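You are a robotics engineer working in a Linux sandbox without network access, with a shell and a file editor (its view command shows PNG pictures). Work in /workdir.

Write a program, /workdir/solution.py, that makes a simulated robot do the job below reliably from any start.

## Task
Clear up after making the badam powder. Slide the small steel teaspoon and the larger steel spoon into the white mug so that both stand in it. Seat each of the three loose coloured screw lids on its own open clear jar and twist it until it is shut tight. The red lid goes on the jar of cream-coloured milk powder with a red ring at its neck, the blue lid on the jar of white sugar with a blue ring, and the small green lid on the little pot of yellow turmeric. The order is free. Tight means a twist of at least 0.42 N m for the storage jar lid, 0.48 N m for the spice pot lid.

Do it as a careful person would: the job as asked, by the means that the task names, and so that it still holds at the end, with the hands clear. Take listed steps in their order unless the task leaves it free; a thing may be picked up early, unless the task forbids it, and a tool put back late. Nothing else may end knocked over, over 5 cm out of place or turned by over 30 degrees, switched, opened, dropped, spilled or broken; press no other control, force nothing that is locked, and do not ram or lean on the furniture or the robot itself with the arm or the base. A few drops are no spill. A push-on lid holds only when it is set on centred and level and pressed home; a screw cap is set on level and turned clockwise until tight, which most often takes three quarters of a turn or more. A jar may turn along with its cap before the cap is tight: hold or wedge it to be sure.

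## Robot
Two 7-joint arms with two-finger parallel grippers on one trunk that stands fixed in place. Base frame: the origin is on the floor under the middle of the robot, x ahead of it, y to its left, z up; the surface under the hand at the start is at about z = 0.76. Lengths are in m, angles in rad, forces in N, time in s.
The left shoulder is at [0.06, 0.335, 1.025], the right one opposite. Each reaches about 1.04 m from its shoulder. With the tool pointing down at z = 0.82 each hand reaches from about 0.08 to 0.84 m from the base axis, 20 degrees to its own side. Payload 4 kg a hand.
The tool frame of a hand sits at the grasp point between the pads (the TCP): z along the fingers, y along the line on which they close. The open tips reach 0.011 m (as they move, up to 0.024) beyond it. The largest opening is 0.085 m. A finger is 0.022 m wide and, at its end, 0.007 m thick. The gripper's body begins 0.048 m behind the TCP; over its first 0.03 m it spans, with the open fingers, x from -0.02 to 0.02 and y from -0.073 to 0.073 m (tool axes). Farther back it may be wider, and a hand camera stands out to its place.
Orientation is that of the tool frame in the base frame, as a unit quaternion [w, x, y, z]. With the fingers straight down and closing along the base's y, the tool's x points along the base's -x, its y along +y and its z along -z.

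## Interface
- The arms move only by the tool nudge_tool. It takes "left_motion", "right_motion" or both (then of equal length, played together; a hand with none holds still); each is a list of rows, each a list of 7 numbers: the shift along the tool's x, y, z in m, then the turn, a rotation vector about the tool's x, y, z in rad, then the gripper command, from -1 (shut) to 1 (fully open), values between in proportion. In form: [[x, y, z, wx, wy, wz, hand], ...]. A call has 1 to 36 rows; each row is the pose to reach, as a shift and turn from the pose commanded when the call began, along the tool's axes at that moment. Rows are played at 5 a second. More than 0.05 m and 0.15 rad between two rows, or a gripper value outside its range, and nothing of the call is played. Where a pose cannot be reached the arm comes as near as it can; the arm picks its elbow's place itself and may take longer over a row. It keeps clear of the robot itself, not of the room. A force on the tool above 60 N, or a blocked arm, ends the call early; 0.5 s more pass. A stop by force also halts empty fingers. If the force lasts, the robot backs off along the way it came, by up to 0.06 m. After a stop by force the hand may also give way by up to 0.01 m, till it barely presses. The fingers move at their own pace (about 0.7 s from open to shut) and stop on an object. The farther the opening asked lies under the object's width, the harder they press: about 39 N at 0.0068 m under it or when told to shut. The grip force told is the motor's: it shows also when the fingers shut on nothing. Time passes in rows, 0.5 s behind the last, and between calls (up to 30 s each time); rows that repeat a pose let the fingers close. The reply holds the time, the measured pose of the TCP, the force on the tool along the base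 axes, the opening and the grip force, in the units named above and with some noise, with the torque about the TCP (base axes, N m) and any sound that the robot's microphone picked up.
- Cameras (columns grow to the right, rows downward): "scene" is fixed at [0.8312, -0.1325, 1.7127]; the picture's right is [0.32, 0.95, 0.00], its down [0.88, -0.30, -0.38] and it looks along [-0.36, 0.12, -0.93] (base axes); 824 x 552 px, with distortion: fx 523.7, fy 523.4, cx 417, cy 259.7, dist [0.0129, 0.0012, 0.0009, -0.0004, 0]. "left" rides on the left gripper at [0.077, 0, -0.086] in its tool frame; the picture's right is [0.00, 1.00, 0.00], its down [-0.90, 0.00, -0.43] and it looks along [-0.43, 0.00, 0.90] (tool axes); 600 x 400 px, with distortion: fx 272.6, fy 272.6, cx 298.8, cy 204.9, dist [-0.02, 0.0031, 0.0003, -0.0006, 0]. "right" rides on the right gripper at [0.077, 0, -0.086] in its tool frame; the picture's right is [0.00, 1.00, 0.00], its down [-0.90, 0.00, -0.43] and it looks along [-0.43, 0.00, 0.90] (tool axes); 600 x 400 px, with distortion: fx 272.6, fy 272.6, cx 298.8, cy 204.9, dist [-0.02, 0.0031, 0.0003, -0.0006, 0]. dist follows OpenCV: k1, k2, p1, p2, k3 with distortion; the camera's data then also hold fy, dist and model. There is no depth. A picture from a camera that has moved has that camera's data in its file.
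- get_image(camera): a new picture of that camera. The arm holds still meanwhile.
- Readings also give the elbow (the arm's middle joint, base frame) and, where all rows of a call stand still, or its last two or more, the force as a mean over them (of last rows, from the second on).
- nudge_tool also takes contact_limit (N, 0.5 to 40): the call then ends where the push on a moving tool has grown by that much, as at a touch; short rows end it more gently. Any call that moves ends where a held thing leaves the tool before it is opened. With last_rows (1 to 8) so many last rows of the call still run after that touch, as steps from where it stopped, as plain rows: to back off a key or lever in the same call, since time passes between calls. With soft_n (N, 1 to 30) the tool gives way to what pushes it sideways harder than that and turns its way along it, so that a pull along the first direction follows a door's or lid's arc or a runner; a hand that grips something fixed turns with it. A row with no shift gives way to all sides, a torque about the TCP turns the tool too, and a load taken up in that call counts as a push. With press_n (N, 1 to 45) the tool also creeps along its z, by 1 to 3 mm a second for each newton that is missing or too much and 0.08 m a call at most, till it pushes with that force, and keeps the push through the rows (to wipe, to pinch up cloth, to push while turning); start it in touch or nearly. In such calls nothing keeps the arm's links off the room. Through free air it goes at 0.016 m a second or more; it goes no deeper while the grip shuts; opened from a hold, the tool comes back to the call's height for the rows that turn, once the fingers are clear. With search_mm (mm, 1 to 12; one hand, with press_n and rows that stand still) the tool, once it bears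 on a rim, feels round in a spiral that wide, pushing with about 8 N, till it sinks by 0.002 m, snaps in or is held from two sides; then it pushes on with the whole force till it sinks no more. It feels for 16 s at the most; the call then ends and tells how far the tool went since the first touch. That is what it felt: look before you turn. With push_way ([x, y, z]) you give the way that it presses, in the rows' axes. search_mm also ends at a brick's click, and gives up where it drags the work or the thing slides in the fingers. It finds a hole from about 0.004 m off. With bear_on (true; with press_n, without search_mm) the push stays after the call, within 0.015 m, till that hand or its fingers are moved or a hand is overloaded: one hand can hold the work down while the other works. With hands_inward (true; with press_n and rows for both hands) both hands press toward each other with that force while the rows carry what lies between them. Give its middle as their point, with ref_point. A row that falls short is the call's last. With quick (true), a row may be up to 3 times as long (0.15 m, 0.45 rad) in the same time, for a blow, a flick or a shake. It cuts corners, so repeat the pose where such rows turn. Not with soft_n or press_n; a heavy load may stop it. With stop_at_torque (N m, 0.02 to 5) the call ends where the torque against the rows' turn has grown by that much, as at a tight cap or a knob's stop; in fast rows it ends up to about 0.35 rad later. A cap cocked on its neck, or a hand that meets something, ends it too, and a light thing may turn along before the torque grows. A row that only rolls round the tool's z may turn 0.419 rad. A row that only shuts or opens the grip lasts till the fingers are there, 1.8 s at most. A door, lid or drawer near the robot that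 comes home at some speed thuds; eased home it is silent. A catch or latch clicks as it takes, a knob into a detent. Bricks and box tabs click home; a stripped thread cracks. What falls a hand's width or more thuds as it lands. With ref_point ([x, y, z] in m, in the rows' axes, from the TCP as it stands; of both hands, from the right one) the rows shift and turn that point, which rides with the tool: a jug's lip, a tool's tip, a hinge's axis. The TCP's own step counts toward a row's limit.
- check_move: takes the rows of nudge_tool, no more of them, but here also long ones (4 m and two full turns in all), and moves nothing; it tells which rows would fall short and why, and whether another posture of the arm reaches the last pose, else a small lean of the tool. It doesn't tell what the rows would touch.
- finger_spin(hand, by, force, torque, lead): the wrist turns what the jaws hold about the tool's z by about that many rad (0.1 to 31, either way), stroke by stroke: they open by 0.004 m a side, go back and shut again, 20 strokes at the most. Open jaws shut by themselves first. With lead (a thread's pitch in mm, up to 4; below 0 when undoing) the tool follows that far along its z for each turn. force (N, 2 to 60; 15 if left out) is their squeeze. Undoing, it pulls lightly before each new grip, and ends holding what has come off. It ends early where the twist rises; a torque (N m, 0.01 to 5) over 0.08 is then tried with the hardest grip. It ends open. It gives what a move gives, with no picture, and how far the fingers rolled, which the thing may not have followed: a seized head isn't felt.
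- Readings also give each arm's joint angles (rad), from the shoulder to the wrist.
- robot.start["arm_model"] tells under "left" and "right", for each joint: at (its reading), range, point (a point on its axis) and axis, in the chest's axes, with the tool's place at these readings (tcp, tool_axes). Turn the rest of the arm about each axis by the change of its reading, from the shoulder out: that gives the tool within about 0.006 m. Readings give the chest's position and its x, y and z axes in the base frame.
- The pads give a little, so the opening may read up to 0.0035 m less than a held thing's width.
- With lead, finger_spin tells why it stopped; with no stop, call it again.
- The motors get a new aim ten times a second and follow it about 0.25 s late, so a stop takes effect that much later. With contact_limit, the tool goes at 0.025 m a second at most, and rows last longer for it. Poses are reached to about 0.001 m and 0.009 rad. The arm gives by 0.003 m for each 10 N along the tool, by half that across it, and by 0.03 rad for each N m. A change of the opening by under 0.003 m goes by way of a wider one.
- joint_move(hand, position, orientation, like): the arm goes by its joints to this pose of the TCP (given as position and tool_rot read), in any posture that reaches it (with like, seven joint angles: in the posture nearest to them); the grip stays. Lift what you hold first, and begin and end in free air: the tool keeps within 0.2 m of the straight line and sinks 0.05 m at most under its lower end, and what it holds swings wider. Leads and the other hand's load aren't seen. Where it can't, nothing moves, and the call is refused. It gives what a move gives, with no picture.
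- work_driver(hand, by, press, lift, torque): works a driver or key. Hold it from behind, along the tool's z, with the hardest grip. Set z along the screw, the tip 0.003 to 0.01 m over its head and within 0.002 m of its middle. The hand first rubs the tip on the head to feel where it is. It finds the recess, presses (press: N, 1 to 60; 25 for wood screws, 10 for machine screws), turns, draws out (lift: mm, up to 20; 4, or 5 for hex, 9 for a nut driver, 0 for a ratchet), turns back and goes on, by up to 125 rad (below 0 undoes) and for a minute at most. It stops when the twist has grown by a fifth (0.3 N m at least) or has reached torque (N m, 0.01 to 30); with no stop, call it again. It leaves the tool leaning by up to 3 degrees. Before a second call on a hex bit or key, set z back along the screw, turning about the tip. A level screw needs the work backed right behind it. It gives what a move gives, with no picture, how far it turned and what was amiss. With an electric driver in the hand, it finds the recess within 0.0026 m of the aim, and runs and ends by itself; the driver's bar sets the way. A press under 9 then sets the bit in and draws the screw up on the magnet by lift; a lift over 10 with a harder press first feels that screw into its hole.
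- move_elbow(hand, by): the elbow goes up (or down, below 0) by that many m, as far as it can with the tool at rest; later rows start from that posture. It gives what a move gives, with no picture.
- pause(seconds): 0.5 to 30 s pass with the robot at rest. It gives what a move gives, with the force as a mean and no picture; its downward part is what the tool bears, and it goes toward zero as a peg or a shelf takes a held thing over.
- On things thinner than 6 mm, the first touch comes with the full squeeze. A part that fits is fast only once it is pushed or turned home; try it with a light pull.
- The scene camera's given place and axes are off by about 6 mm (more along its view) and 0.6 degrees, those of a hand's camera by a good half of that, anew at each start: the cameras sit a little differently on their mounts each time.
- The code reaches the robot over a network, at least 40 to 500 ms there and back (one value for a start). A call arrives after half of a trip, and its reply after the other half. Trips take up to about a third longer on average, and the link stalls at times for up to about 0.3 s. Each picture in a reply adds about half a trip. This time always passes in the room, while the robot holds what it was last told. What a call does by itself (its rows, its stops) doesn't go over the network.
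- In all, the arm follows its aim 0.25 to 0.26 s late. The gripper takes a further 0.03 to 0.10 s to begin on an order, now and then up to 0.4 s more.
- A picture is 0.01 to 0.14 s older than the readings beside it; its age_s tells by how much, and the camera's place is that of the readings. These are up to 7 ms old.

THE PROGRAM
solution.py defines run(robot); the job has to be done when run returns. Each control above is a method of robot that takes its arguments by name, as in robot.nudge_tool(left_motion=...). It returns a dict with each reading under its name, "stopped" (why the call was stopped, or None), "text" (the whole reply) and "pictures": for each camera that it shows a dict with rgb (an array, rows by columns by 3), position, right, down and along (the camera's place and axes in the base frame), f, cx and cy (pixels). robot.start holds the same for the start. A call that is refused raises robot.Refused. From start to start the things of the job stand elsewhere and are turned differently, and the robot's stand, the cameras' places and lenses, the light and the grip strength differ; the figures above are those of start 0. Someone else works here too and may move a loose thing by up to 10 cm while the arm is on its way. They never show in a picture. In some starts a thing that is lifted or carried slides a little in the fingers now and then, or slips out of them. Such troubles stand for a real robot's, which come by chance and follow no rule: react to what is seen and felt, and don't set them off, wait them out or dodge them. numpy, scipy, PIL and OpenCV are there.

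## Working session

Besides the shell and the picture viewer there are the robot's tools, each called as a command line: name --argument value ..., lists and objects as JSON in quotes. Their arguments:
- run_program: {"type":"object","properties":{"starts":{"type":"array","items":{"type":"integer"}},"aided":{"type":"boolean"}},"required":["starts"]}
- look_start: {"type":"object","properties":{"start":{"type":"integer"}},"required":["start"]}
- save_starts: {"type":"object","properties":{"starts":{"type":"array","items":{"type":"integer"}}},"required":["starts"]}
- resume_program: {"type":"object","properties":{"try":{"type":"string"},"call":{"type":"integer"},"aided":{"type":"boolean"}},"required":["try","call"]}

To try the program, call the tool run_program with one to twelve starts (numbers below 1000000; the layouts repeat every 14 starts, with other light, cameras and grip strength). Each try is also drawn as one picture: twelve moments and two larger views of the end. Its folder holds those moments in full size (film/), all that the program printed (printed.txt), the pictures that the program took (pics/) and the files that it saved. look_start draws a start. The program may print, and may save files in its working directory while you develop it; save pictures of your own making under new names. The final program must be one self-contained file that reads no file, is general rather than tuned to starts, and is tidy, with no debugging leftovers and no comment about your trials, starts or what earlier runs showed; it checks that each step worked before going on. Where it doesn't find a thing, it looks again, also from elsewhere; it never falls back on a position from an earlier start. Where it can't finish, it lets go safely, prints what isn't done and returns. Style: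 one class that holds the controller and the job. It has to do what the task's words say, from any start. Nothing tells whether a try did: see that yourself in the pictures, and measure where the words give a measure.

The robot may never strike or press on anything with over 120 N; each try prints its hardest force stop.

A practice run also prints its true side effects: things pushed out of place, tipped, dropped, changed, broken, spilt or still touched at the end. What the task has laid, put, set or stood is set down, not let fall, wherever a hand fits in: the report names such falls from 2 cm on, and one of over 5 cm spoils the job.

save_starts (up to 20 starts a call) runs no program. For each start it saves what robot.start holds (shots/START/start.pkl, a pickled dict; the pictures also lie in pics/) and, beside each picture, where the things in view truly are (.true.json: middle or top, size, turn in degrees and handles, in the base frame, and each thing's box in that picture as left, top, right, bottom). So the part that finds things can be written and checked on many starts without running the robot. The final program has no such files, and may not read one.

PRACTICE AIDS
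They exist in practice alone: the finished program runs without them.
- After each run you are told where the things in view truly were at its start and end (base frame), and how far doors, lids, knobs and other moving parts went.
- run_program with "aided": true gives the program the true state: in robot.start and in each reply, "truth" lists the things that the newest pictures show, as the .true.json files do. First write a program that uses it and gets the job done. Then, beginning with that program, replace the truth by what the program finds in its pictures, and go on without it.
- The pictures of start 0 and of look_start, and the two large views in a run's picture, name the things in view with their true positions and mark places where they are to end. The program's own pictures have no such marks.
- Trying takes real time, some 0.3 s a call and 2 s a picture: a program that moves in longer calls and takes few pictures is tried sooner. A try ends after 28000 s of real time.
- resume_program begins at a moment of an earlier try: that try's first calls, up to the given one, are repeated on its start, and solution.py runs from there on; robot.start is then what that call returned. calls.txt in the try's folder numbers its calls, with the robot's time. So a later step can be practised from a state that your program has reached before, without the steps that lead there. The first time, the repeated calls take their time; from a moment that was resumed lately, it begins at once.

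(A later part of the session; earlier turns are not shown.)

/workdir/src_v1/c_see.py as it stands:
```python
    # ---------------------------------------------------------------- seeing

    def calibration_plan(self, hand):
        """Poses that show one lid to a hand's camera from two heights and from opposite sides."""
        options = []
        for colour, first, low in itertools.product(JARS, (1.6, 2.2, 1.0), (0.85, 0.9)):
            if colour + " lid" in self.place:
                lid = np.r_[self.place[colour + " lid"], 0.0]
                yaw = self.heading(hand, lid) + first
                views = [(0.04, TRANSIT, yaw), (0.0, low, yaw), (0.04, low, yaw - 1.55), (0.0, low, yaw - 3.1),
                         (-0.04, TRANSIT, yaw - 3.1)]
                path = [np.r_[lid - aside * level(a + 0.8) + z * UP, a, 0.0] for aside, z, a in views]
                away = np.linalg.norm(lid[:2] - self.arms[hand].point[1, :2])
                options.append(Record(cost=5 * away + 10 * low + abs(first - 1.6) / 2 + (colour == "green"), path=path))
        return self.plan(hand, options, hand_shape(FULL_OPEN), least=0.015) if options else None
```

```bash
            view = remounted(view, self.mount["scene"])
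            for name in set(self.place) - names:
                place = self.spot(view, name, self.place[name], 0.04)
                self.place[name] = self.place[name] if place is None else place

E
cat > src/d_job.py <<'E'
    # ------------------------------------------------------------- any thing

    def still_there(self, hand, name):
        """Look at a thing from a hand; False if it lies too far off for the plan that is in hand."""
        before = self.place[name]
        self.find(hand, name)
        return not self.differ(self.place[name], before)

    def reach_for(self, name, make_plan, hover):
        """Bring an open hand to hover over a thing, planning anew whenever the thing has moved."""
        for _ in range(5):
            plan = make_plan(name)
            if not plan:
                raise RuntimeError(f"no way was found to handle the {name}")
            self.park(OTHER[plan.hand])
            self.withdraw(plan.hand)
            self.opening[plan.hand] = FULL_OPEN
            self.travel(plan.hand, plan.q[0])
            low = shifted(plan.path[1], UP * hover)
            self.move(plan.hand, (plan.path[0] + low) / 2, rest=1)
            if self.still_there(plan.hand, name):
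                self.move(plan.hand, low, step=0.03, rest=2)
                if self.still_there(plan.hand, name):
                    return plan
        raise RuntimeError(f"the {name} does not stay in place")

    def holds(self, hand, thinnest):
        return self.state[hand + "_opening"] > thinnest and self.state[hand + "_grasp_force"] > 5

    def put_back(self, hand):
        """Set what a hand still carries down where it was taken from, and open the fingers."""
        load = self.load.pop(hand, None)
        if load and self.holds(hand, load.thinnest):
            here = self.pose(hand, load.taken[3])
            if here[2] < load.lifted[2]:
                self.move(hand, at_height(here, load.lifted[2]), step=0.02)
            if load.posture is not None:
                self.travel(hand, load.posture, load.balls)
            self.move(hand, load.lifted, shifted(load.taken, UP * 0.03), step=0.03)
            self.move(hand, shifted(load.taken, -UP * 0.008), contact_limit=3)
        if self.state[hand + "_grasp_force"] > 2 or self.opening[hand] == SHUT:
            self.set_grip(hand, load.opening if load else min(FULL_OPEN, self.state[hand + "_opening"] + 0.02))

    # ------------------------------------------------------------------ lids

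    @staticmethod
    def lid_on_tool(jar, pitch):
        """Where the middle of a lid's top lies, in tool axes, when it is gripped at a pitch."""
        grip = pinch_pose(UP * 0.0015, 0.0, pitch, 2 * jar.lid_radius)
        return (UP * LID_HEIGHT - grip[:3]) @ attitude(0.0, pitch)

    def seat_point(self, colour):
        """The middle of a lid's top when it sits on its jar."""
        return np.r_[self.place[colour + " jar"], TABLE + JARS[colour].rim + SEATED]

    def plan_capping(self, hand, colour, pitches, holding=False):
        """How a hand fetches a lid, shows its jar to the camera, seats the lid and turns one stroke.

        A far jar takes a leaning hand and shorter strokes.
        """
        jar, seat = JARS[colour], self.seat_point(colour)
        fetching = not holding and colour not in self.capped
        options = []
        for pitch, sweep, middle in itertools.product(pitches, (2.7, 1.8, 1.3), (0.0, -0.5, 0.5)):
            on_tool = self.lid_on_tool(jar, pitch)
            yaw = self.heading(hand, seat) + middle + sweep / 2
            view = pose_for(np.r_[(seat - 0.074 * level(yaw))[:2], TABLE + CARRY], yaw, pitch, on_tool)
            stroke = [pose_for(seat, yaw - sweep * share, pitch, on_tool) for share in (0, 0.5, 1)]
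            if colour in self.capped:
                lead = [shifted(stroke[0], UP * 0.11)]
            else:
                lead = [view, pose_for(seat + UP * 0.02, yaw, pitch + jar.tilt, on_tool)]
            for pick_turn in (0.0, -0.6, 0.6, -1.2, 1.2, -1.9, -2.6) if fetching else (0.0,):
                fetch = []
                if fetching:
                    lid = np.r_[self.place[colour + " lid"], TABLE + LID_HEIGHT]
                    grip = pose_for(lid, yaw + pick_turn, pitch, on_tool)
                    fetch = [at_height(grip, TRANSIT), grip, at_height(grip, view[2])]
                options.append(Record(cost=4 * pitch + 0.5 * (2.7 - sweep) + 0.4 * abs(middle) + 0.15 * abs(pick_turn),
                                      path=fetch + lead + stroke + [shifted(stroke[-1], UP * 0.02)],
                                      view=view, yaw=yaw, pitch=pitch, sweep=sweep))
        plan = self.plan(hand, options, hand_shape(jar.opening), [colour + " lid", colour + " jar"], holding)
        if plan:
            plan.hold = self.plan_hold(colour, plan)
        return plan if plan and plan.hold else None

    def plan_hold(self, colour, capping):
        """How the free hand comes in from the side and pinches the jar under the capping hand."""
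        jar, hand = JARS[colour], OTHER[capping.hand]
        axis = np.r_[self.place[colour + " jar"], TABLE + jar.hold_height]
        options = []
        swings = (0, -0.08, 0.08, -0.16, 0.16, -0.26, 0.26, -0.4, 0.4, -0.6, 0.6)
        for swing, steep, lane, far in itertools.product(swings, (0.0, 0.25), (0.0, -0.035, 0.035), (0.2, 0.15)):
            yaw, pitch = self.heading(hand, axis) + swing, jar.hold_pitch
            legs = [(far, lane, TRANSIT - axis[2], 0.95 - steep), (0.115, lane, 0.075, 1.15 - steep),
                    (0.075, 0.6 * lane, 0.012, pitch - 0.1 - steep / 2), (0.045, 0.0, 0.0, pitch),
                    (jar.hold_short, 0.0, 0.0, pitch)]
            path = [np.r_[axis - short * level(yaw) + side * level(yaw + np.pi / 2) + rise * UP, yaw, lean]
                    for short, side, rise, lean in legs]
            again = sum(abs(wrap(yaw - tried)) < 0.11 for tried in self.tried_holds[colour])
            options.append(Record(cost=1.5 * abs(swing) + steep + 10 * abs(lane) - 8 * (far - 0.2) + 3 * again,
                                  path=path))
        stroke = capping.q[capping.marks[-4]:capping.marks[-2] + 1]
        capper = self.balls(capping.hand, stroke, hand_shape(2 * jar.lid_radius))
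        return self.plan(hand, options, hand_shape(jar.opening), [colour + " jar", colour + " lid"], other=capper)

    def plan_lid(self, name):
        """The better hand's plan for a lid, with an upright hand if either can do it so."""
        colour = name.split()[0]
        for pitches in ((0.0,), (0.1, 0.2), (0.3, 0.4, 0.5)):
            plans = [plan for plan in (self.plan_capping(hand, colour, pitches) for hand in OTHER) if plan]
            if plans:
                return min(plans, key=lambda plan: plan.cost + plan.hold.cost)
        return None

    def grip_lid(self, hand, name, yaw, pitch):
        """From just above, lower the fingers round a lid on the table or on its jar and shut them.

        Returns the pose of the grip.
        """
        jar = JARS[name.split()[0]]
        self.opening[hand] = jar.opening
        for _ in range(5):
            top = np.r_[self.place[name], TABLE + self.circle(name).height]
            grip = pose_for(top, yaw, pitch, self.lid_on_tool(jar, pitch))
            self.settle(hand, shifted(grip, UP * 0.02))
            self.move(hand, grip, contact_limit=3)
            if self.measured(hand)[0][2] < grip[2] + 0.004:
                self.set_grip(hand, SHUT)
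                if self.holds(hand, 2 * jar.lid_radius - 0.006):
                    return grip
                self.set_grip(hand, jar.opening)
            self.move(hand, shifted(grip, UP * 0.04), step=0.015, rest=2)
            if not self.still_there(hand, name):
                break
        raise RuntimeError(f"the fingers did not get hold of the {name.split()[0]} lid")

    def take_lid(self, colour):
        jar, name = JARS[colour], colour + " lid"
        plan = self.reach_for(name, self.plan_lid, hover=0.045)
        grip = self.grip_lid(plan.hand, name, plan.path[1][3], plan.pitch)
        self.load[plan.hand] = Record(taken=grip, lifted=at_height(grip, plan.view[2]), opening=jar.opening,
                                      posture=None, thinnest=2 * jar.lid_radius - 0.008)
        del self.place[name]
        self.move(plan.hand, shifted(grip, UP * 0.01), self.load[plan.hand].lifted, step=0.025)
        return plan

    def hook_lid(self, hand, colour, yaw, on_tool, pitch):
        """Hook the low side of a tilted lid's skirt behind the neck, level the lid and lower it till it touches.

        The skirt draws the jar under the lid's middle on the way.
        """
        jar = JARS[colour]
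        skirt = jar.lid_radius - 0.003
        hook = on_tool - np.array([skirt, 0.0, LID_HEIGHT]) @ attitude(0.0, pitch)
        edge = np.r_[self.place[colour + " jar"], TABLE + jar.rim - 0.0035] - skirt * level(yaw)
        behind = pose_for(edge - 0.005 * level(yaw), yaw, pitch + jar.tilt, hook)
        flat = pose_for(edge + 0.0035 * level(yaw), yaw, pitch, hook)
        self.settle(hand, shifted(behind, UP * 0.014))
        self.move(hand, behind, shifted(behind, 0.0085 * level(yaw)), flat, step=0.0025, turn=0.03, rest=1)
        self.move(hand, shifted(flat, -UP * 0.011), contact_limit=3)

    def seat_lid(self, colour, plan):
        """Set the held lid level on its jar's neck. Returns the plan that it came to use."""
        hand, name = plan.hand, colour + " jar"
        for _ in range(7):
            self.move(hand, at_height(self.pose(hand), plan.view[2]), step=0.02)
            self.move(hand, plan.view, step=0.03, rest=3)
            if not self.holds(hand, self.load[hand].thinnest):
                raise RuntimeError(f"the {colour} lid has left the fingers")
            if not self.still_there(hand, name):
                plan = self.plan_capping(hand, colour, (plan.pitch,), holding=True)
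                if not plan:
                    raise RuntimeError(f"the {name} has moved out of this hand's reach")
                continue
            self.hook_lid(hand, colour, plan.yaw, *self.find_held_lid(hand, colour, plan.pitch))
            on_tool, _ = self.find_held_lid(hand, colour, plan.pitch)
            position, axes = self.measured(hand)
            top = position + axes @ on_tool
            if abs(top[2] - self.seat_point(colour)[2]) < 0.0035:
                self.move(hand, self.pose(hand), rest=2, **self.pressing(hand, 6))
                self.place[name] = top[:2]
                self.capped.add(colour)
                del self.load[hand]
                return plan
        raise RuntimeError(f"the {colour} lid does not seat on its jar")

    def pressing(self, hand, force):
        """Arguments of a move that keeps a push straight down."""
        return dict(press_n=force, push_way=(-UP @ self.aim[hand][1]).tolist())

    def hold_jar(self, colour, plan):
        """Pinch the jar with the free hand. A jar wider than the hand opens is wedged between the fingertips;
        where they do not get far enough round it, they try from another side."""
        jar = JARS[colour]
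        for _ in range(4):
            hold = self.plan_hold(colour, plan) or plan.hold
            hand = hold.hand
            self.tried_holds[colour].append(hold.path[-1][3])
            self.opening[hand] = jar.opening
            self.travel(hand, hold.q[0])
            self.way_in[hand] = hold.path
            self.move(hand, *hold.path[:3], step=0.03)
            self.settle(hand, hold.path[3])
            self.move(hand, hold.path[4], contact_limit=4)
            if np.linalg.norm(self.measured(hand)[0] - hold.path[4][:3]) < 0.005:
                self.set_grip(hand, 2 * jar.radius - 0.013)
                if self.holds(hand, 2 * jar.radius - 0.007):
                    return
                self.set_grip(hand, jar.opening)
            self.withdraw(hand)
        raise RuntimeError(f"the fingers get no hold on the {colour} jar")

    def twist(self, hand):
        """The torque with which a hand turns clockwise, seen from above."""
        return self.state[hand + "_wrist_torque"][2]

    def turning(self, hand, colour, yaws):
        """Poses that turn a hand from where it is aimed round a jar's axis."""
        here = self.pose(hand, yaws[0])
        axis = np.r_[self.place[colour + " jar"], here[2]]
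        return [pose_for(axis, yaw, here[4], (axis - here[:3]) @ attitude(*here[3:])) for yaw in yaws]

    def regrip_lid(self, colour, plan):
        """Let go of a lid on its jar, turn back over it and take it again."""
        hand, name = plan.hand, colour + " jar"
        self.set_grip(hand, JARS[colour].opening)
        self.move(hand, shifted(self.pose(hand), UP * 0.028), step=0.015)
        now = self.pose(hand, plan.yaw - plan.sweep / 2)[3]
        self.move(hand, *self.turning(hand, colour, np.linspace(now, plan.yaw, 7)), turn=0.145, rest=2)
        self.find(hand, name)
        self.grip_lid(hand, name, plan.yaw, plan.pitch)

    def screw_lid(self, colour, plan):
        """Turn the seated lid clockwise, stroke by stroke, until it begins to bind."""
        end = plan.yaw - plan.sweep
        for _ in range(int(3 * np.pi / plan.sweep) + 1):
            arc = self.turning(plan.hand, colour, np.arange(plan.yaw - 0.1, end - 0.01, -0.1))
            if self.move(plan.hand, *arc, stop_at_torque=0.2, **self.pressing(plan.hand, 5)):
                return
            self.regrip_lid(colour, plan)
        raise RuntimeError(f"the {colour} lid turns without binding")

    def tighten_lid(self, colour, plan):
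        """Turn on in small steps until the measured twist is safely above what counts as tight."""
        hand, tight = plan.hand, JARS[colour].tight
        if self.pose(hand, plan.yaw - plan.sweep / 2)[3] < plan.yaw - plan.sweep + 0.3:
            self.regrip_lid(colour, plan)
        twists, turned = [0.0], 0.0
        while turned < 0.9:
            more = np.clip((tight + 0.14 - twists[-1]) / 2.4, 0.035, 0.12)
            self.move(hand, *self.turning(hand, colour, [self.pose(hand)[3] - more]), turn=0.045, rest=2)
            twists.append(self.twist(hand))
            turned += more * (twists[-1] > 0.15) + 0.01
            if twists[-1] > tight + 0.14 or np.mean(twists[-3:]) > tight + 0.07:
                return
        raise RuntimeError(f"the {colour} lid or its jar slips before it is tight")

    def close_jar(self, colour):
        jar, name = JARS[colour], colour + " jar"
        if colour in self.capped:
            plan = self.reach_for(name, self.plan_lid, hover=0.035)
            self.grip_lid(plan.hand, name, plan.yaw, plan.pitch)
        else:
            plan = self.seat_lid(colour, self.take_lid(colour))
        hand, holder = plan.hand, OTHER[plan.hand]
        self.hold_jar(colour, plan)
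        self.screw_lid(colour, plan)
        self.tighten_lid(colour, plan)
        self.move(hand, *self.turning(hand, colour, [self.pose(hand)[3] + 0.02]))
        self.set_grip(holder, jar.opening)
        self.set_grip(hand, jar.opening)
        self.park(holder)
        self.move(hand, shifted(self.pose(hand), UP * 0.04), step=0.015, rest=2)
        self.find(hand, name)
        self.done.add(colour)

    # ---------------------------------------------------------------- spoons

    def spoon_grip(self, name, along, lean, askew):
        """The pose that pinches a spoon's handle on the table, the camera on the side of the handle's end."""
        x, y, yaw = self.place[name]
        point = np.array([x, y, TABLE]) + (along - SPOONS[name].length / 2) * level(yaw)
        return pinch_pose(point, yaw + np.pi + askew, lean, SPOON_OPENING)

    @staticmethod
    def spoon_on_tool(name, along, lean):
        """The tip of a held spoon in tool axes, and balls that cover the spoon."""
        spoon = SPOONS[name]
        line = np.array([[along - spoon.length * share, 0, 0.011] for share in (1, 0.85, 0.7, 0.35, 0)])
        line = (line - pinch_pose(np.zeros(3), 0.0, lean, SPOON_OPENING)[:3]) @ attitude(0.0, lean)
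        return line[0], np.c_[line, [0.008, spoon.width / 2, 0.01, 0.008, 0.008]]

    def standing_path(self, name, tip, yaw, pitch):
        """Poses that show the mug to the camera and bring a spoon's tip over its mouth and to its floor."""
        middle, side = np.r_[self.place["mug"], TABLE], SPOONS[name].side * level(yaw + np.pi / 2)
        points = [middle + side / 2 + UP * CARRY, middle + side / 2 + UP * (MUG.rim + 0.015),
                  middle + side - 0.014 * level(yaw) + UP * MUG.floor]
        view = at_height(np.r_[middle - 0.16 * level(yaw), yaw, 0.8], pose_for(points[0], yaw, 0.8, tip)[2] + 0.01)
        return [view] + [pose_for(point, yaw, pitch, tip) for point in points]

    def plan_standing(self, hand, name, along, lean):
        tip, balls = self.spoon_on_tool(name, along, lean)
        options = []
        for swing, slant in itertools.product((0, -0.25, 0.25, -0.5, 0.5, -0.8, 0.8), (0.3, 0.18, 0.42)):
            yaw, pitch = self.heading(hand, self.place["mug"]) + swing, np.pi / 2 - slant + lean
            path = self.standing_path(name, tip, yaw, pitch)
            path.append(shifted(path[-1], -0.04 * attitude(yaw, pitch)[:, 2]))
            options.append(Record(cost=abs(swing) + 3 * abs(slant - 0.3), path=path, tip=tip))
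        return self.plan(hand, options, hand_shape(0.02, balls), ["mug"])

    def plan_spoon(self, name):
        """A grip on a spoon, by either hand, with which it can also be stood in the mug."""
        best = None
        for lean, hand in itertools.product((0.0, -0.2, 0.2, -0.35, 0.35), OTHER):
            if best and best.cost < 4 * abs(lean) + 0.8:
                break
            options = []
            for (rank, along), askew in itertools.product(enumerate(SPOONS[name].grips),
                                                          (0.0, -0.2, 0.2, -0.4, 0.4, -0.6, 0.6)):
                grip = self.spoon_grip(name, along, lean, askew)
                options.append(Record(cost=4 * abs(lean) + 0.4 * rank + 3 * abs(askew), along=along, lean=lean,
                                      askew=askew, path=[at_height(grip, TRANSIT + 0.02), grip]))
            plan = self.plan(hand, options, hand_shape(SPOON_OPENING), [name])
            standing = plan and self.plan_standing(hand, name, plan.along, lean)
            if standing:
                plan.cost += standing.cost
                best = plan if not best or plan.cost < best.cost else best
        return best

    def pinch_spoon(self, hand, name, grip):
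        """Feel the fingertips down onto the table on both sides of a spoon's handle and shut them."""
        self.set_grip(hand, SPOON_OPENING)
        self.settle(hand, shifted(grip, UP * 0.02))
        self.move(hand, shifted(grip, -UP * 0.008), contact_limit=2)
        if self.measured(hand)[0][2] > grip[2] + 0.003:
            raise RuntimeError(f"the fingers did not get down beside the {name}")
        self.set_grip(hand, SHUT)

    def take_spoon(self, name):
        plan = self.reach_for(name, self.plan_spoon, hover=0.11)
        hand, grip = plan.hand, self.spoon_grip(name, plan.along, plan.lean, plan.askew)
        self.pinch_spoon(hand, name, grip)
        self.load[hand] = Record(taken=grip, lifted=at_height(grip, plan.path[0][2]), opening=SPOON_OPENING,
                                 posture=None, thinnest=0.003,
                                 balls=self.spoon_on_tool(name, plan.along, plan.lean)[1])
        del self.place[name]
        self.move(hand, shifted(grip, UP * 0.015), step=0.006)
        if not self.holds(hand, self.load[hand].thinnest):
            raise RuntimeError(f"the fingers missed the {name}")
        self.move(hand, self.load[hand].lifted, step=0.03)
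        self.load[hand].posture = self.joints(hand)
        return plan

    def stand_spoon(self, name):
        plan = self.take_spoon(name)
        hand, load = plan.hand, self.load[plan.hand]
        for _ in range(4):
            standing = self.plan_standing(hand, name, plan.along, plan.lean)
            if not standing:
                raise RuntimeError("this hand cannot reach into the mug")
            self.travel(hand, standing.q[0], load.balls)
            if not self.holds(hand, load.thinnest):
                raise RuntimeError(f"the {name} has left the fingers")
            if not self.still_there(hand, "mug"):
                continue
            view, above, mouth, floor = self.standing_path(name, standing.tip, *standing.path[-1][3:])
            self.move(hand, above, shifted(mouth, UP * 0.01), step=0.03, rest=1)
            self.move(hand, mouth, floor, shifted(floor, -UP * 0.012), contact_limit=2)
            if self.measured(hand)[0][2] < floor[2] + 0.025:
                break
            self.move(hand, mouth, above, view, step=0.02)
        else:
            raise RuntimeError(f"the {name} does not go into the mug")
        del self.load[hand]
        self.set_grip(hand, SPOON_OPENING)
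        self.move(hand, self.pose(hand), rest=2)
        self.withdraw(hand, ["mug"])
        self.done.add(name)
        self.park(hand)
        if self.spot(self.look("scene"), name, self.place["mug"], 0.2, whole=True) is not None:
            self.done.remove(name)
            raise RuntimeError(f"the {name} lies beside the mug")

    # --------------------------------------------------------- the whole job

    def let_go(self):
        """Put down or release whatever the hands hold, and bring them clear, the one at a jar's side first."""
        hands = sorted(OTHER, key=lambda hand: -abs(self.pose(hand)[4]))
        for step, hand in itertools.product((self.put_back, self.park), hands):
            try:
                step(hand)
            except RuntimeError as trouble:
                print(f"While clearing the hands: {trouble}.")

    def attempt(self, job):
        self.survey()
        if len(self.calibrated) < len(OTHER):
            self.calibrate()
        needed = (job + " jar", job + " lid") if job in JARS else (job, "mug")
        lost = [name for name in needed if name in self.missing()]
        if lost:
            raise RuntimeError(f"the {lost[0]} is nowhere to be seen")
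        (self.close_jar if job in JARS else self.stand_spoon)(job)

    def work(self):
        jobs = ["red", "blue", "teaspoon", "spoon", "green"]
        self.let_go()
        for job in jobs * 5:
            if job not in self.done:
                try:
                    self.attempt(job)
                except RuntimeError as trouble:
                    print(f"Setback: {trouble}.")
                self.let_go()
        for job in jobs:
            if job not in self.done:
                print(f"Not done: the {job} " + ("lid is not tight." if job in JARS else "is not in the mug."))


def run(robot):
    ClearUp(robot).work()
E
python3 - <<'E'
s=open('/workdir/dev/aided.py').read()
s=s[:s.index('    def shoot(')]+'''    def look(self, cam):
        class R:
            def get_image(_, camera):
                r = real.get_image(camera=camera); self.take_truth(r); return r
        real = self.robot; self.robot = R()
        try: v = super().look(cam)
        finally: self.robot = real
        self.n += 1; self.npic += 1
        dbg(f'[{self.n}] picture {cam}')
        self.log.append((self.n, 'get_image', dict(camera=cam), dict(true=dict(self.true), state={a: b for a, b in self.state.items() if a not in ('pictures', 'truth')}, place=dict(self.place), mount=self.mount[cam].copy(), capped=set(self.capped))))
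        return v
    def err(self, n, p):
        t = self.true.get(n.replace('jar', 'lid') if n.split()[0] in self.capped else n)
        if p is None: return 'NONE'
        if not t: return f'{p}'
        return f"{((p[:2] - t['centre'][:2]) * 1000).round(1)}" + (f" a{np.degrees(wrap(p[2] - np.radians(t['yaw']))):.0f}" if n in SPOONS else '')
    def spot(self, view, name, middle, reach, whole=False):
        SC.clear(); p = super().spot(view, name, middle, reach, whole)
        dbg('     spot', name, reach, 'err', self.err(name, p), 'scores', np.round(SC, 2)); return p
    def find_held_lid(self, hand, colour, pitch):
        SC.clear(); on, p = super().find_held_lid(hand, colour, pitch); pos, ax = self.measured(hand); t = self.true.get(colour + ' lid')
        dbg('     held', (on * 1000).round(1), round(p, 3), np.round(SC, 2), 'top', pos + ax @ on, 'err', t and ((pos + ax @ on - t['centre'] - UP * 0.0075) * 1000).round(1)); return on, p
    def calibrate_hand(self, hand):
        n = super().calibrate_hand(hand); dbg('     mount', hand, (self.mount[hand] * 1000).round(1), n, self.err(n, self.place[n])); return n
    def close_jar(self, c):
        self.focus = [c + ' lid', c + ' jar']; dbg('=== jar', c); super().close_jar(c); dbg('=== DONE', c)
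    def stand_spoon(self, n):
        self.focus = [n, 'mug']; dbg('=== spoon', n); super().stand_spoon(n); dbg('=== DONE', n)
    def reach_for(self, *a, **k):
        p = super().reach_for(*a, **k); dbg('     plan', {a: np.round(b, 3) for a, b in vars(p).items() if a in ('yaw', 'pitch', 'sweep', 'lean', 'askew', 'along', 'gap', 'cost')}, p.hand); return p
    def work(self):
        try: super().work()
        finally: pickle.dump(self.log, open('log.pkl', 'wb')); dbg('cpu', time.process_time())
SC = []
def _wrapf(f, i):
    def g(*a, **k):
        r = f(*a, **k); SC.append(float(r[i])); return r
    return g
match_circle, match_spoon, fit_circle = _wrapf(match_circle, 0), _wrapf(match_spoon, 0), _wrapf(fit_circle, 1)

def run(robot):
    Logged(robot).work()
'''
s=s.replace("self.n = 0; self.log","self.n = 0; self.npic = 0; self.log")
s=s.replace("if stopped: line += ' STOP ' + stopped[-90:]","if stopped: line += ' stop' if 'asked' in stopped else ' STOP ' + stopped[:140]")
open('/workdir/dev/logged.py','w').write(s)
s=open('/workdir/dev/build.sh').read().replace('src/a_head.py','src/a_head.py src/a_vision.py <(printf "\\n\\n")'); open('/workdir/dev/build.sh','w').write(s)
s=open('/workdir/src/b_motion.py').read(); print(repr(s[-80:]))
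E
cat dev/offline.py; dev/build.sh dev/logged.py
```

```text
'        self.withdraw(hand)\n        self.travel(hand, self.park_posture(hand))\n\n'
import sys,json,pickle,time,numpy as np
np.set_printoptions(precision=3,suppress=True,linewidth=170)
src=''.join(open('/workdir/src/'+f).read() for f in ['a_head.py','b_motion.py','c_see.py','d_job.py'])
exec(compile(src,'sol','exec'))
def truth_places(things):
    P={}; J=sorted({tuple(t['centre'][:2]) for t in things if t['name']=='storage jar'},key=lambda p:p[1]); L=sorted({tuple(t['centre'][:2]) for t in things if t['name']=='storage jar lid'},key=lambda p:p[1])
    P['red jar'],P['blue jar']=np.array(J[0]),np.array(J[-1]); P['red lid'],P['blue lid']=np.array(L[0]),np.array(L[-1])
    for t in things:
        if t['name']=='spice pot': P['green jar']=np.array(t['centre'][:2])
        if t['name']=='spice pot lid': P['green lid']=np.array(t['centre'][:2])
        if t['name']=='mug' and 'top' in t: P['mug']=np.array(t['top'][:2])
        if t['name'] in SPOONS: P[t['name']]=np.r_[t['centre'][:2],np.radians(t['yaw'])]
    return P
class R:
    class Refused(Exception): pass
def make(s):
    r=R(); r.start=pickle.load(open(f'/workdir/shots/{s}/start.pkl','rb')); c=ClearUp(r); c.state=dict(c.state)
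    c.place=truth_places(sum([json.load(open(f'/workdir/shots/{s}/pics/000_{k}.true.json'))['things'] for k in['scene','left','right']],[]))
    for h in OTHER: c.state[h+'_joint angles']=c.park_posture(h)
    return c
def trial(c,verbose=True):
    bad=[]
    for job in ["red","blue","teaspoon","spoon","green"]:
        t=time.time()
        if job in JARS:
            p=c.plan_lid(job+' lid')
            if p:
                hy=wrap(p.hold.path[-1][3]-c.heading(p.hold.hand,p.hold.path[-1]))
                if verbose: print(f'  {job:8} {p.hand:5} cost {p.cost:.2f} gap {p.gap:.3f} pitch {p.pitch} sweep {p.sweep} sw {p.swivel} minj4 {p.q[:,3].min():.2f} | hold cost {p.hold.cost:.2f} gap {p.hold.gap:.3f} swing {hy:.2f} pitch {p.hold.path[-1][4]:.2f} {p.hold.path[0][4]:.2f} sw {p.hold.swivel} maxj4 {p.hold.q[:,3].max():.2f} j6 {p.hold.q[:,5].min():.2f} t {time.time()-t:.1f}')
                del c.place[job+' lid']; c.done.add(job)
        else:
            p=c.plan_spoon(job)
            if p:
                s=c.plan_standing(p.hand,job,p.along,p.lean)
                if verbose: print(f'  {job:8} {p.hand:5} cost {p.cost:.2f} gap {p.gap:.3f} along {p.along} lean {p.lean} askew {p.askew} j7 {p.q[-1,6]:.2f} | stand cost {s.cost:.2f} gap {s.gap:.3f} swing {s.path[0][3]-c.heading(p.hand,c.place["mug"]):.2f} pitch {s.path[0][4]:.2f} t {time.time()-t:.1f}')
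                del c.place[job]; c.done.add(job)
        if not p:
            bad.append(job)
            if verbose: print('  ',job,'NO PLAN',round(time.time()-t,1))
    return bad
if __name__=='__main__':
    for s in map(int,sys.argv[1:]):
        c=make(s); print(s,c.joints('left')); trial(c)
built 1271
```

```bash
cd /workdir; ls; ls dev src; wc -l src/*.py; cat dev/build.sh; cat src/a_head.py
```

```text
__pycache__
dev
pics
runs
shots
show_truth.py
solution.py
src
src_v1
start0
dev:
aided.py
base.py
build.sh
cam.py
e1.py
e2.py
e3.py
e4.py
e5.py
e6.py
e7.py
e8.py
kin.py
logged.py
mont.py
offline.py
ortho.py
vis.py
x1.py
x2.py
x3.py

src:
a_head.py
a_vision.py
b_motion.py
c_see.py
d_job.py
  100 src/a_head.py
  220 src/a_vision.py
  284 src/b_motion.py
  152 src/c_see.py
  422 src/d_job.py
 1178 total
#!/bin/bash
cd /workdir; cat src/a_head.py src/a_vision.py <(printf "\n\n") src/b_motion.py src/c_see.py src/d_job.py "$@" > solution.py; python3 -m py_compile solution.py && echo built $(wc -l < solution.py)
"""Stand two spoons in a mug and screw three lids tight on their jars.

A tool pose is five numbers: x, y, z, yaw, pitch. The fingers always close
along a level line. At pitch 0 they point down, with the camera on the side
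that yaw names; a growing pitch swings them toward that side, camera on top.
"""
import itertools
from types import SimpleNamespace as Record

import cv2
import numpy as np
from scipy import ndimage
from scipy.optimize import least_squares
from scipy.spatial.distance import cdist
from scipy.spatial.transform import Rotation

TABLE = 0.76          # height of the table top
TRANSIT = 0.99        # lowest tool height for moves by the joints
CARRY = 0.163         # height of a carried lid's top above the table
FULL_OPEN = 0.085
SHUT = 0.0
UP = np.array([0.0, 0.0, 1.0])
OTHER = {"left": "right", "right": "left"}

# Sizes of the things; heights are above the table.
LID_HEIGHT = 0.015
SEATED = 0.0068       # top of a lid above the rim, seated but not yet turned
STORAGE_JAR = Record(radius=0.045, rim=0.123, ring=0.107, ring_radius=0.039, lid_radius=0.0405,
                     opening=FULL_OPEN, tilt=0.22, hold_height=0.075, hold_pitch=1.47, hold_short=0.016,
                     tight=0.42)
SPICE_POT = Record(radius=0.028, rim=0.088, ring=0.072, ring_radius=0.0238, lid_radius=0.025,
                   opening=0.068, tilt=0.3, hold_height=0.045, hold_pitch=1.42, hold_short=0.010,
                   tight=0.48)
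JARS = {"red": STORAGE_JAR, "blue": STORAGE_JAR, "green": SPICE_POT}
MUG = Record(radius=0.039, rim=0.095, floor=0.007, handle_reach=0.078, handle_top=0.088)
SPOONS = {"teaspoon": Record(length=0.14, width=0.029, grips=(0.02, 0.016), side=-0.012),
          "spoon": Record(length=0.189, width=0.039, grips=(0.045, 0.035, 0.055), side=0.009)}
SPOON_OPENING = 0.032
WORKSPACE = Record(middle=np.array([0.68, 0.05]), reach=0.45)
NEARBY = 0.13         # how far round its last place a thing is looked for first
MOVED = 0.012         # a thing found this far from where it was planned for needs a new plan


def wrap(angle):
    return (angle + np.pi) % (2 * np.pi) - np.pi


def level(yaw):
    """Level unit vector toward yaw."""
    return np.array([np.cos(yaw), np.sin(yaw), 0.0])


def attitude(yaw, pitch):
    """Tool axes as the columns of a matrix; takes arrays too."""
    cy, sy, cp, sp = np.cos(yaw), np.sin(yaw), np.cos(pitch), np.sin(pitch)
    x = np.stack([cy * cp, sy * cp, sp], -1)
    y = np.stack([sy, -cy, 0 * cy], -1)
    z = np.stack([cy * sp, sy * sp, -cp], -1)
    return np.stack([x, y, z], -1)


def pose_for(point, yaw, pitch, on_tool=(0.0, 0.0, 0.0)):
    """The pose that brings a point given in tool axes to a point in the room."""
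    return np.r_[point - attitude(yaw, pitch) @ on_tool, yaw, pitch]


def shifted(pose, by):
    return pose + np.r_[by, 0.0, 0.0]


def at_height(pose, z):
    return shifted(pose, UP * (z - pose[2]))


def fingertip(opening):
    """How far the fingertips reach beyond the tool's point at an opening."""
    return 0.024 - 0.013 * (opening / FULL_OPEN) ** 2.3


def pinch_pose(point, yaw, pitch, opening):
    """The pose with the lowest edge of the fingertips at the height of a point."""
    return pose_for(point + UP * 0.011 * abs(np.sin(pitch)), yaw, pitch, (0, 0, fingertip(opening)))


def hand_shape(opening, load=()):
    """The hand and its load as balls in tool axes: x, y, z, radius, and 1 if it is meant to touch."""
    half, tip, shut = opening / 2, fingertip(opening), 1 - opening / FULL_OPEN
    joint = np.array([half + 0.026, tip - 0.051])
    knuckle = np.array([0.063 - 0.008 * shut ** 2, -0.087 + 0.024 * shut])
    finger = [(0.0075, half + 0.0035, tip - 0.0035, 0.0035, 1), (0.005, half + 0.008, tip - 0.028, 0.008, 1),
              (0.009, *joint, 0.009, 0), (0.008, *(joint + knuckle) / 2, 0.01, 0), (0.008, *knuckle, 0.011, 0)]
    fingers = [(x * a, y * b, *rest) for x, y, *rest in finger for a in (-1, 1) for b in (-1, 1)]
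    body = [(0, 0, -0.088, 0.036), (0, 0, -0.12, 0.039), (0, 0, -0.155, 0.039), (0, 0, -0.19, 0.04),
            (0, 0, -0.23, 0.042), (0, 0, -0.27, 0.05), (0, 0, -0.31, 0.055)]
    plug = [(-0.04, y, z, 0.014) for y in (-0.006, 0.006) for z in (-0.096, -0.111)]
    camera = [(0.084, 0, -0.1, 0.021), (0.055, 0, -0.108, 0.02)]
    camera += [(0.062, y, -0.155, 0.024) for y in (-0.027, 0, 0.027)]
    return np.array(fingers + [(*ball, 0) for ball in body + plug + camera] + [(*ball, 1) for ball in load])
```

```bash
cd /workdir; cat src/a_vision.py
```

```text
def project(view, points):
    """Column and row at which a view shows points; far outside the picture for those behind it."""
    x, y, z = np.moveaxis((points - view.position) @ view.axes, -1, 0)
    x, y = np.clip([x, y] / np.maximum(z, 1e-6), -2, 2)
    k1, k2, p1, p2, k3 = view.dist
    r2 = x * x + y * y
    stretch = 1 + r2 * (k1 + r2 * (k2 + r2 * k3))
    return (view.f * (x * stretch + 2 * p1 * x * y + p2 * (r2 + 2 * x * x)) + view.cx,
            view.fy * (y * stretch + 2 * p2 * x * y + p1 * (r2 + 2 * y * y)) + view.cy)


def colours_at(view, points):
    """Colours that a view shows at a grid of points; NaN outside the picture."""
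    columns, rows = np.float32(project(view, points))
    return cv2.remap(view.rgb, columns, rows, cv2.INTER_LINEAR, borderValue=(np.nan,) * 3)


def remounted(view, error):
    """The view of a camera that sits shifted and turned by error, six numbers in its own axes."""
    return Record(**{**vars(view), "position": view.position + view.axes @ error[:3],
                     "axes": view.axes @ Rotation.from_rotvec(error[3:]).as_matrix()})


def tint(rgb, colour):
    """How strongly pixels show a colour, whatever white glare lies on them."""
    r, g, b = np.moveaxis(rgb, -1, 0)
    if colour == "red":
        return r - g - 0.7 * np.abs(g - b)
    if colour == "blue":
        return b - r + 0.3 * (g - r)
    if colour == "green":
        return 2 * g - r - b - np.abs(r - b) / 2
    return np.minimum(np.minimum(r, g), b)


def flatten(view, middle, height, reach, cell):
    """A map of the plane at a height round a point, rows along x, and the place of its first cell."""
    steps = np.arange(-reach, reach + cell / 2, cell)
    grid = np.stack(np.meshgrid(middle[0] + steps, middle[1] + steps, [TABLE + height], indexing="ij"), -1)[:, :, 0]
    return colours_at(view, grid), grid[0, 0, :2]


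def slid(image, by):
    """An image with each cell taken from a fraction of cells farther on."""
    return cv2.warpAffine(image, np.float32([[1, 0, -by[1]], [0, 1, -by[0]]]), image.shape[1::-1],
                          borderValue=(np.nan,) * 3)


def pile(maps, offsets):
    """Mean of maps, each taken from a whole number of cells farther on."""
    total = np.zeros_like(maps[0])
    rows, columns = total.shape
    for image, (i, j) in zip(maps, np.rint(offsets).astype(int)):
        total[max(0, -i):rows - max(0, i), max(0, -j):columns - max(0, j)] += \
            image[max(0, i):rows + min(0, i), max(0, j):columns + min(0, j)]
    return total / len(maps)


def peak(score, origin, cell):
    """The highest score in a map and its place."""
    index = np.unravel_index(np.argmax(score), score.shape)
    return score[index], origin + cell * np.array(index)


def match_circle(view, circle, middle, reach):
    """Score from 0 to 1 and place of the best match for a coloured disc or ring within reach of a point."""
    cell, gap = 0.002, 2.2
    rgb, origin = flatten(view, middle, circle.height, reach + circle.radius + 0.008, cell)
    strength = ndimage.gaussian_filter(tint(rgb, circle.colour), 0.6)
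    normals = [level(angle)[:2] for angle in np.arange(36) * np.pi / 18]
    answers = []
    for normal in normals:
        inside, outside = slid(strength, -gap * normal), slid(strength, gap * normal)
        if circle.kind == "disc":
            answer = np.minimum(inside - outside, inside - 10) / 40
        elif circle.kind == "ring":
            answer = np.minimum(strength - np.maximum(inside, outside), strength + 3) / 16
        else:
            answer = np.minimum(strength - (inside + outside) / 2, 2 * (strength - inside) + 4) / 14
        answers.append(np.nan_to_num(np.clip(answer, -0.3, 1)))
    return peak(pile(answers, np.array(normals) * circle.radius / cell), origin, cell)


def spoon_pattern(length):
    """For a spoon's handle and for its bowl, which lies toward x: the outline as points with outward
    directions, the points where steel glints, and the points just outside where the table is calm."""
    sides = np.array([(x, side * (0.0225 - 0.016 * x), side * np.pi / 2)
                      for x in np.linspace(-0.47, 0.16, 12) for side in (-1, 1)])
    bowl = np.array([(0.345 + 0.158 * np.cos(a), 0.104 * np.sin(a), np.arctan2(0.158 * np.sin(a), 0.104 * np.cos(a)))
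                     for a in np.linspace(-2.75, 2.75, 20)])
    sides, bowl = sides * [length, length, 1], bowl * [length, length, 1]
    end = np.array([(-0.485, 0.0), (-0.46, 0.0)]) * length
    beyond = np.array([(-length / 2 - gap, 0.0) for gap in (0.008, 0.014, 0.02)])
    hollow = np.array([(0.28, 0.0), (0.35, 0.0), (0.43, 0.0)]) * length
    around = bowl[::2, :2] + 0.008 * np.c_[np.cos(bowl[::2, 2]), np.sin(bowl[::2, 2])]
    return (sides, end, beyond), (bowl, hollow, around)


def match_spoon(view, length, middle, reach, cell, yaws, taken=()):
    """Score, and x, y and yaw, of the best match for a spoon within reach of a point but off the places taken."""
    rgb, origin = flatten(view, middle, 0.055 * length, reach + 0.5 * length + 0.025, cell)
    rgb = ndimage.gaussian_filter(rgb, (0.6, 0.6, 0))
    warmth = ndimage.gaussian_filter((rgb[..., 0] - rgb[..., 1]) / (rgb[..., 0] + rgb[..., 1] + 30), 0.001 / cell)
    down, across = np.gradient(np.log(rgb.sum(2) + 90), cell)
    steep, facing = np.hypot(down, across), np.arctan2(across, down)
    busy = ndimage.gaussian_filter(steep, 0.0015 / cell)
    busy = np.nan_to_num(np.float32(busy / (busy + 25)), nan=0.5)
    answers = []
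    for angle in np.arange(24) * np.pi / 12:
        step = level(angle)[:2] * 0.002 / cell
        edge = steep / (steep + 20) * (np.cos(facing - angle) ** 6 - 0.3)
        steel = np.clip((slid(warmth, step) - slid(warmth, -step)) / 0.05, -1, 1)
        answers.append(np.nan_to_num(np.float32(edge + 0.1 * steel)))
    places = origin + cell * np.moveaxis(np.indices(busy.shape), 0, -1)
    free = np.abs(places - middle[:2]).max(2) <= reach
    for place in taken:
        free &= np.linalg.norm(places - place[:2], axis=2) > 0.04
    best = (0.0, None)
    for yaw in yaws:
        turn = np.array([level(yaw)[:2], level(yaw + np.pi / 2)[:2]]) / cell
        product = free
        for outline, glints, calm in spoon_pattern(length):
            edges = [answers[i] for i in np.rint((outline[:, 2] + yaw) * 12 / np.pi).astype(int) % 24]
            product = product * np.maximum(0, pile(edges, outline[:, :2] @ turn)
                                           + 0.3 * pile([busy] * len(glints), glints @ turn)
                                           - 0.4 * pile([busy] * len(calm), calm @ turn))
        score, place = peak(np.sqrt(product), origin, cell)
        if score >= best[0]:
            best = score, np.r_[place, wrap(yaw)]
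    return best


def trace(view, circle, middle, axes, span):
    """Find a circle's outline within span of where it is expected, round middle in the x-y plane of axes.

    Returns rows of a ray in the camera's axes and how far below the circle that bit of outline lies:
    a lid is outlined by its top edge where its wall faces away, and elsewhere by its bottom edge.
    """
    outward = np.array([axes @ level(angle) for angle in np.arange(120) * np.pi / 60])
    drop = LID_HEIGHT * (outward @ (view.position - middle) > circle.radius) * (circle.kind == "disc")
    feet = middle + circle.radius * outward - drop[:, None] * axes[:, 2]
    pixel = np.linalg.norm(middle - view.position) / view.f
    steps = np.arange(-span - 3 * pixel, span + 3 * pixel, pixel / 4)
    rgb = colours_at(view, feet[:, None] + steps[:, None] * outward[:, None])
    strength = tint(rgb, circle.colour)
    if circle.kind == "disc":
        falls = [np.maximum(0, -ndimage.gaussian_filter1d(np.maximum(profile, 0), 3, order=1))
                 for profile in (strength, 300 * strength / (rgb.sum(2) + 40))]
        answer = 4 * np.sqrt(falls[0] * falls[1])
    else:
        width = 0.0012 / pixel * 4 + 2
        answer = -width ** 2 * ndimage.gaussian_filter1d(strength, width, order=2, truncate=3)
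    answer = np.nan_to_num(answer)
    best = answer.argmax(1)
    weight = np.maximum(0, answer - 0.6 * answer.max(1, keepdims=True))
    weight *= np.abs(np.arange(len(steps)) - best[:, None]) < 9
    found = weight @ steps / (weight.sum(1) + 1e-9) - 0.4 * pixel * (circle.kind == "disc")
    clear = (answer.max(1) > 3) & (np.abs(found) < span) & ~np.isnan(strength).any(1)
    return np.c_[(feet + found[:, None] * outward - view.position) @ view.axes, drop][clear]


def misfit(view, outline, radius, middle, axes):
    """How far each traced ray passes outside a circle round middle in the x-y plane of axes."""
    eye, rays = (view.position - middle) @ axes, outline[:, :3] @ view.axes.T @ axes
    hits = eye[:2] - rays[:, :2] * ((eye[2] + outline[:, 3]) / rays[:, 2])[:, None]
    return np.linalg.norm(hits, axis=1) - radius


def best_fit(errors, start):
    """Parameters that make errors, given in metres, small; wild ones count for little."""
    for scale in (0.0015, 0.0004):
        start = least_squares(errors, start, loss="cauchy", f_scale=scale, x_scale=0.001).x
    return start


def fit_circle(view, circle, pose_of, start, spans):
    """Fit the parameters from which pose_of gives a circle's middle and axes to its outline in a view.

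    Returns them with the share of the whole outline that agrees.
    """
    for span in spans:
        outline = trace(view, circle, *pose_of(start), span)
        if len(outline) < 20:
            return start, 0.0
        start = best_fit(lambda guess: misfit(view, outline, circle.radius, *pose_of(guess)), start)
    middle, axes = pose_of(start)
    tolerance = 1.5 * np.linalg.norm(middle - view.position) / view.f
    return start, np.sum(np.abs(misfit(view, outline, circle.radius, middle, axes)) < tolerance) / 120


def lying(circle):
    """The pose_of for a level circle at its usual height, with x and y as the parameters."""
    return lambda place: (np.r_[place[:2], TABLE + circle.height], np.eye(3))


def fit_mount(views, circle, places):
    """A camera's mounting error from views of one lid found at places; also the lid's place and the misfit."""
    fit = np.r_[np.zeros(6), np.mean(places, 0), circle.radius]
    for span in (0.004, 0.002):
        outlines = [trace(remounted(view, fit[:6]), circle, *lying(circle)(place), span)
                    for view, place in zip(views, places)]

        def errors(guess):
            seen = [misfit(remounted(view, guess[:6]), outline, guess[8], *lying(circle)(guess[6:8]))
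                    for view, outline in zip(views, outlines)]
            return np.concatenate(seen + [0.06 * guess[:3], 0.04 * guess[3:6]])

        fit = best_fit(errors, fit)
        places = [fit[6:8]] * len(views)
    return fit[:6], fit[6:8], np.percentile(np.abs(errors(fit)), 80)


def fit_offset(view, seen, true):
    """The least mounting error that explains why a view shows the true points at the seen ones."""
    def errors(guess):
        pixels = np.subtract(project(remounted(view, guess), true), project(view, seen))
        return np.r_[pixels.ravel(), 60 * guess[:3], 40 * guess[3:]]

    return least_squares(errors, np.zeros(6), x_scale=0.001).x
```

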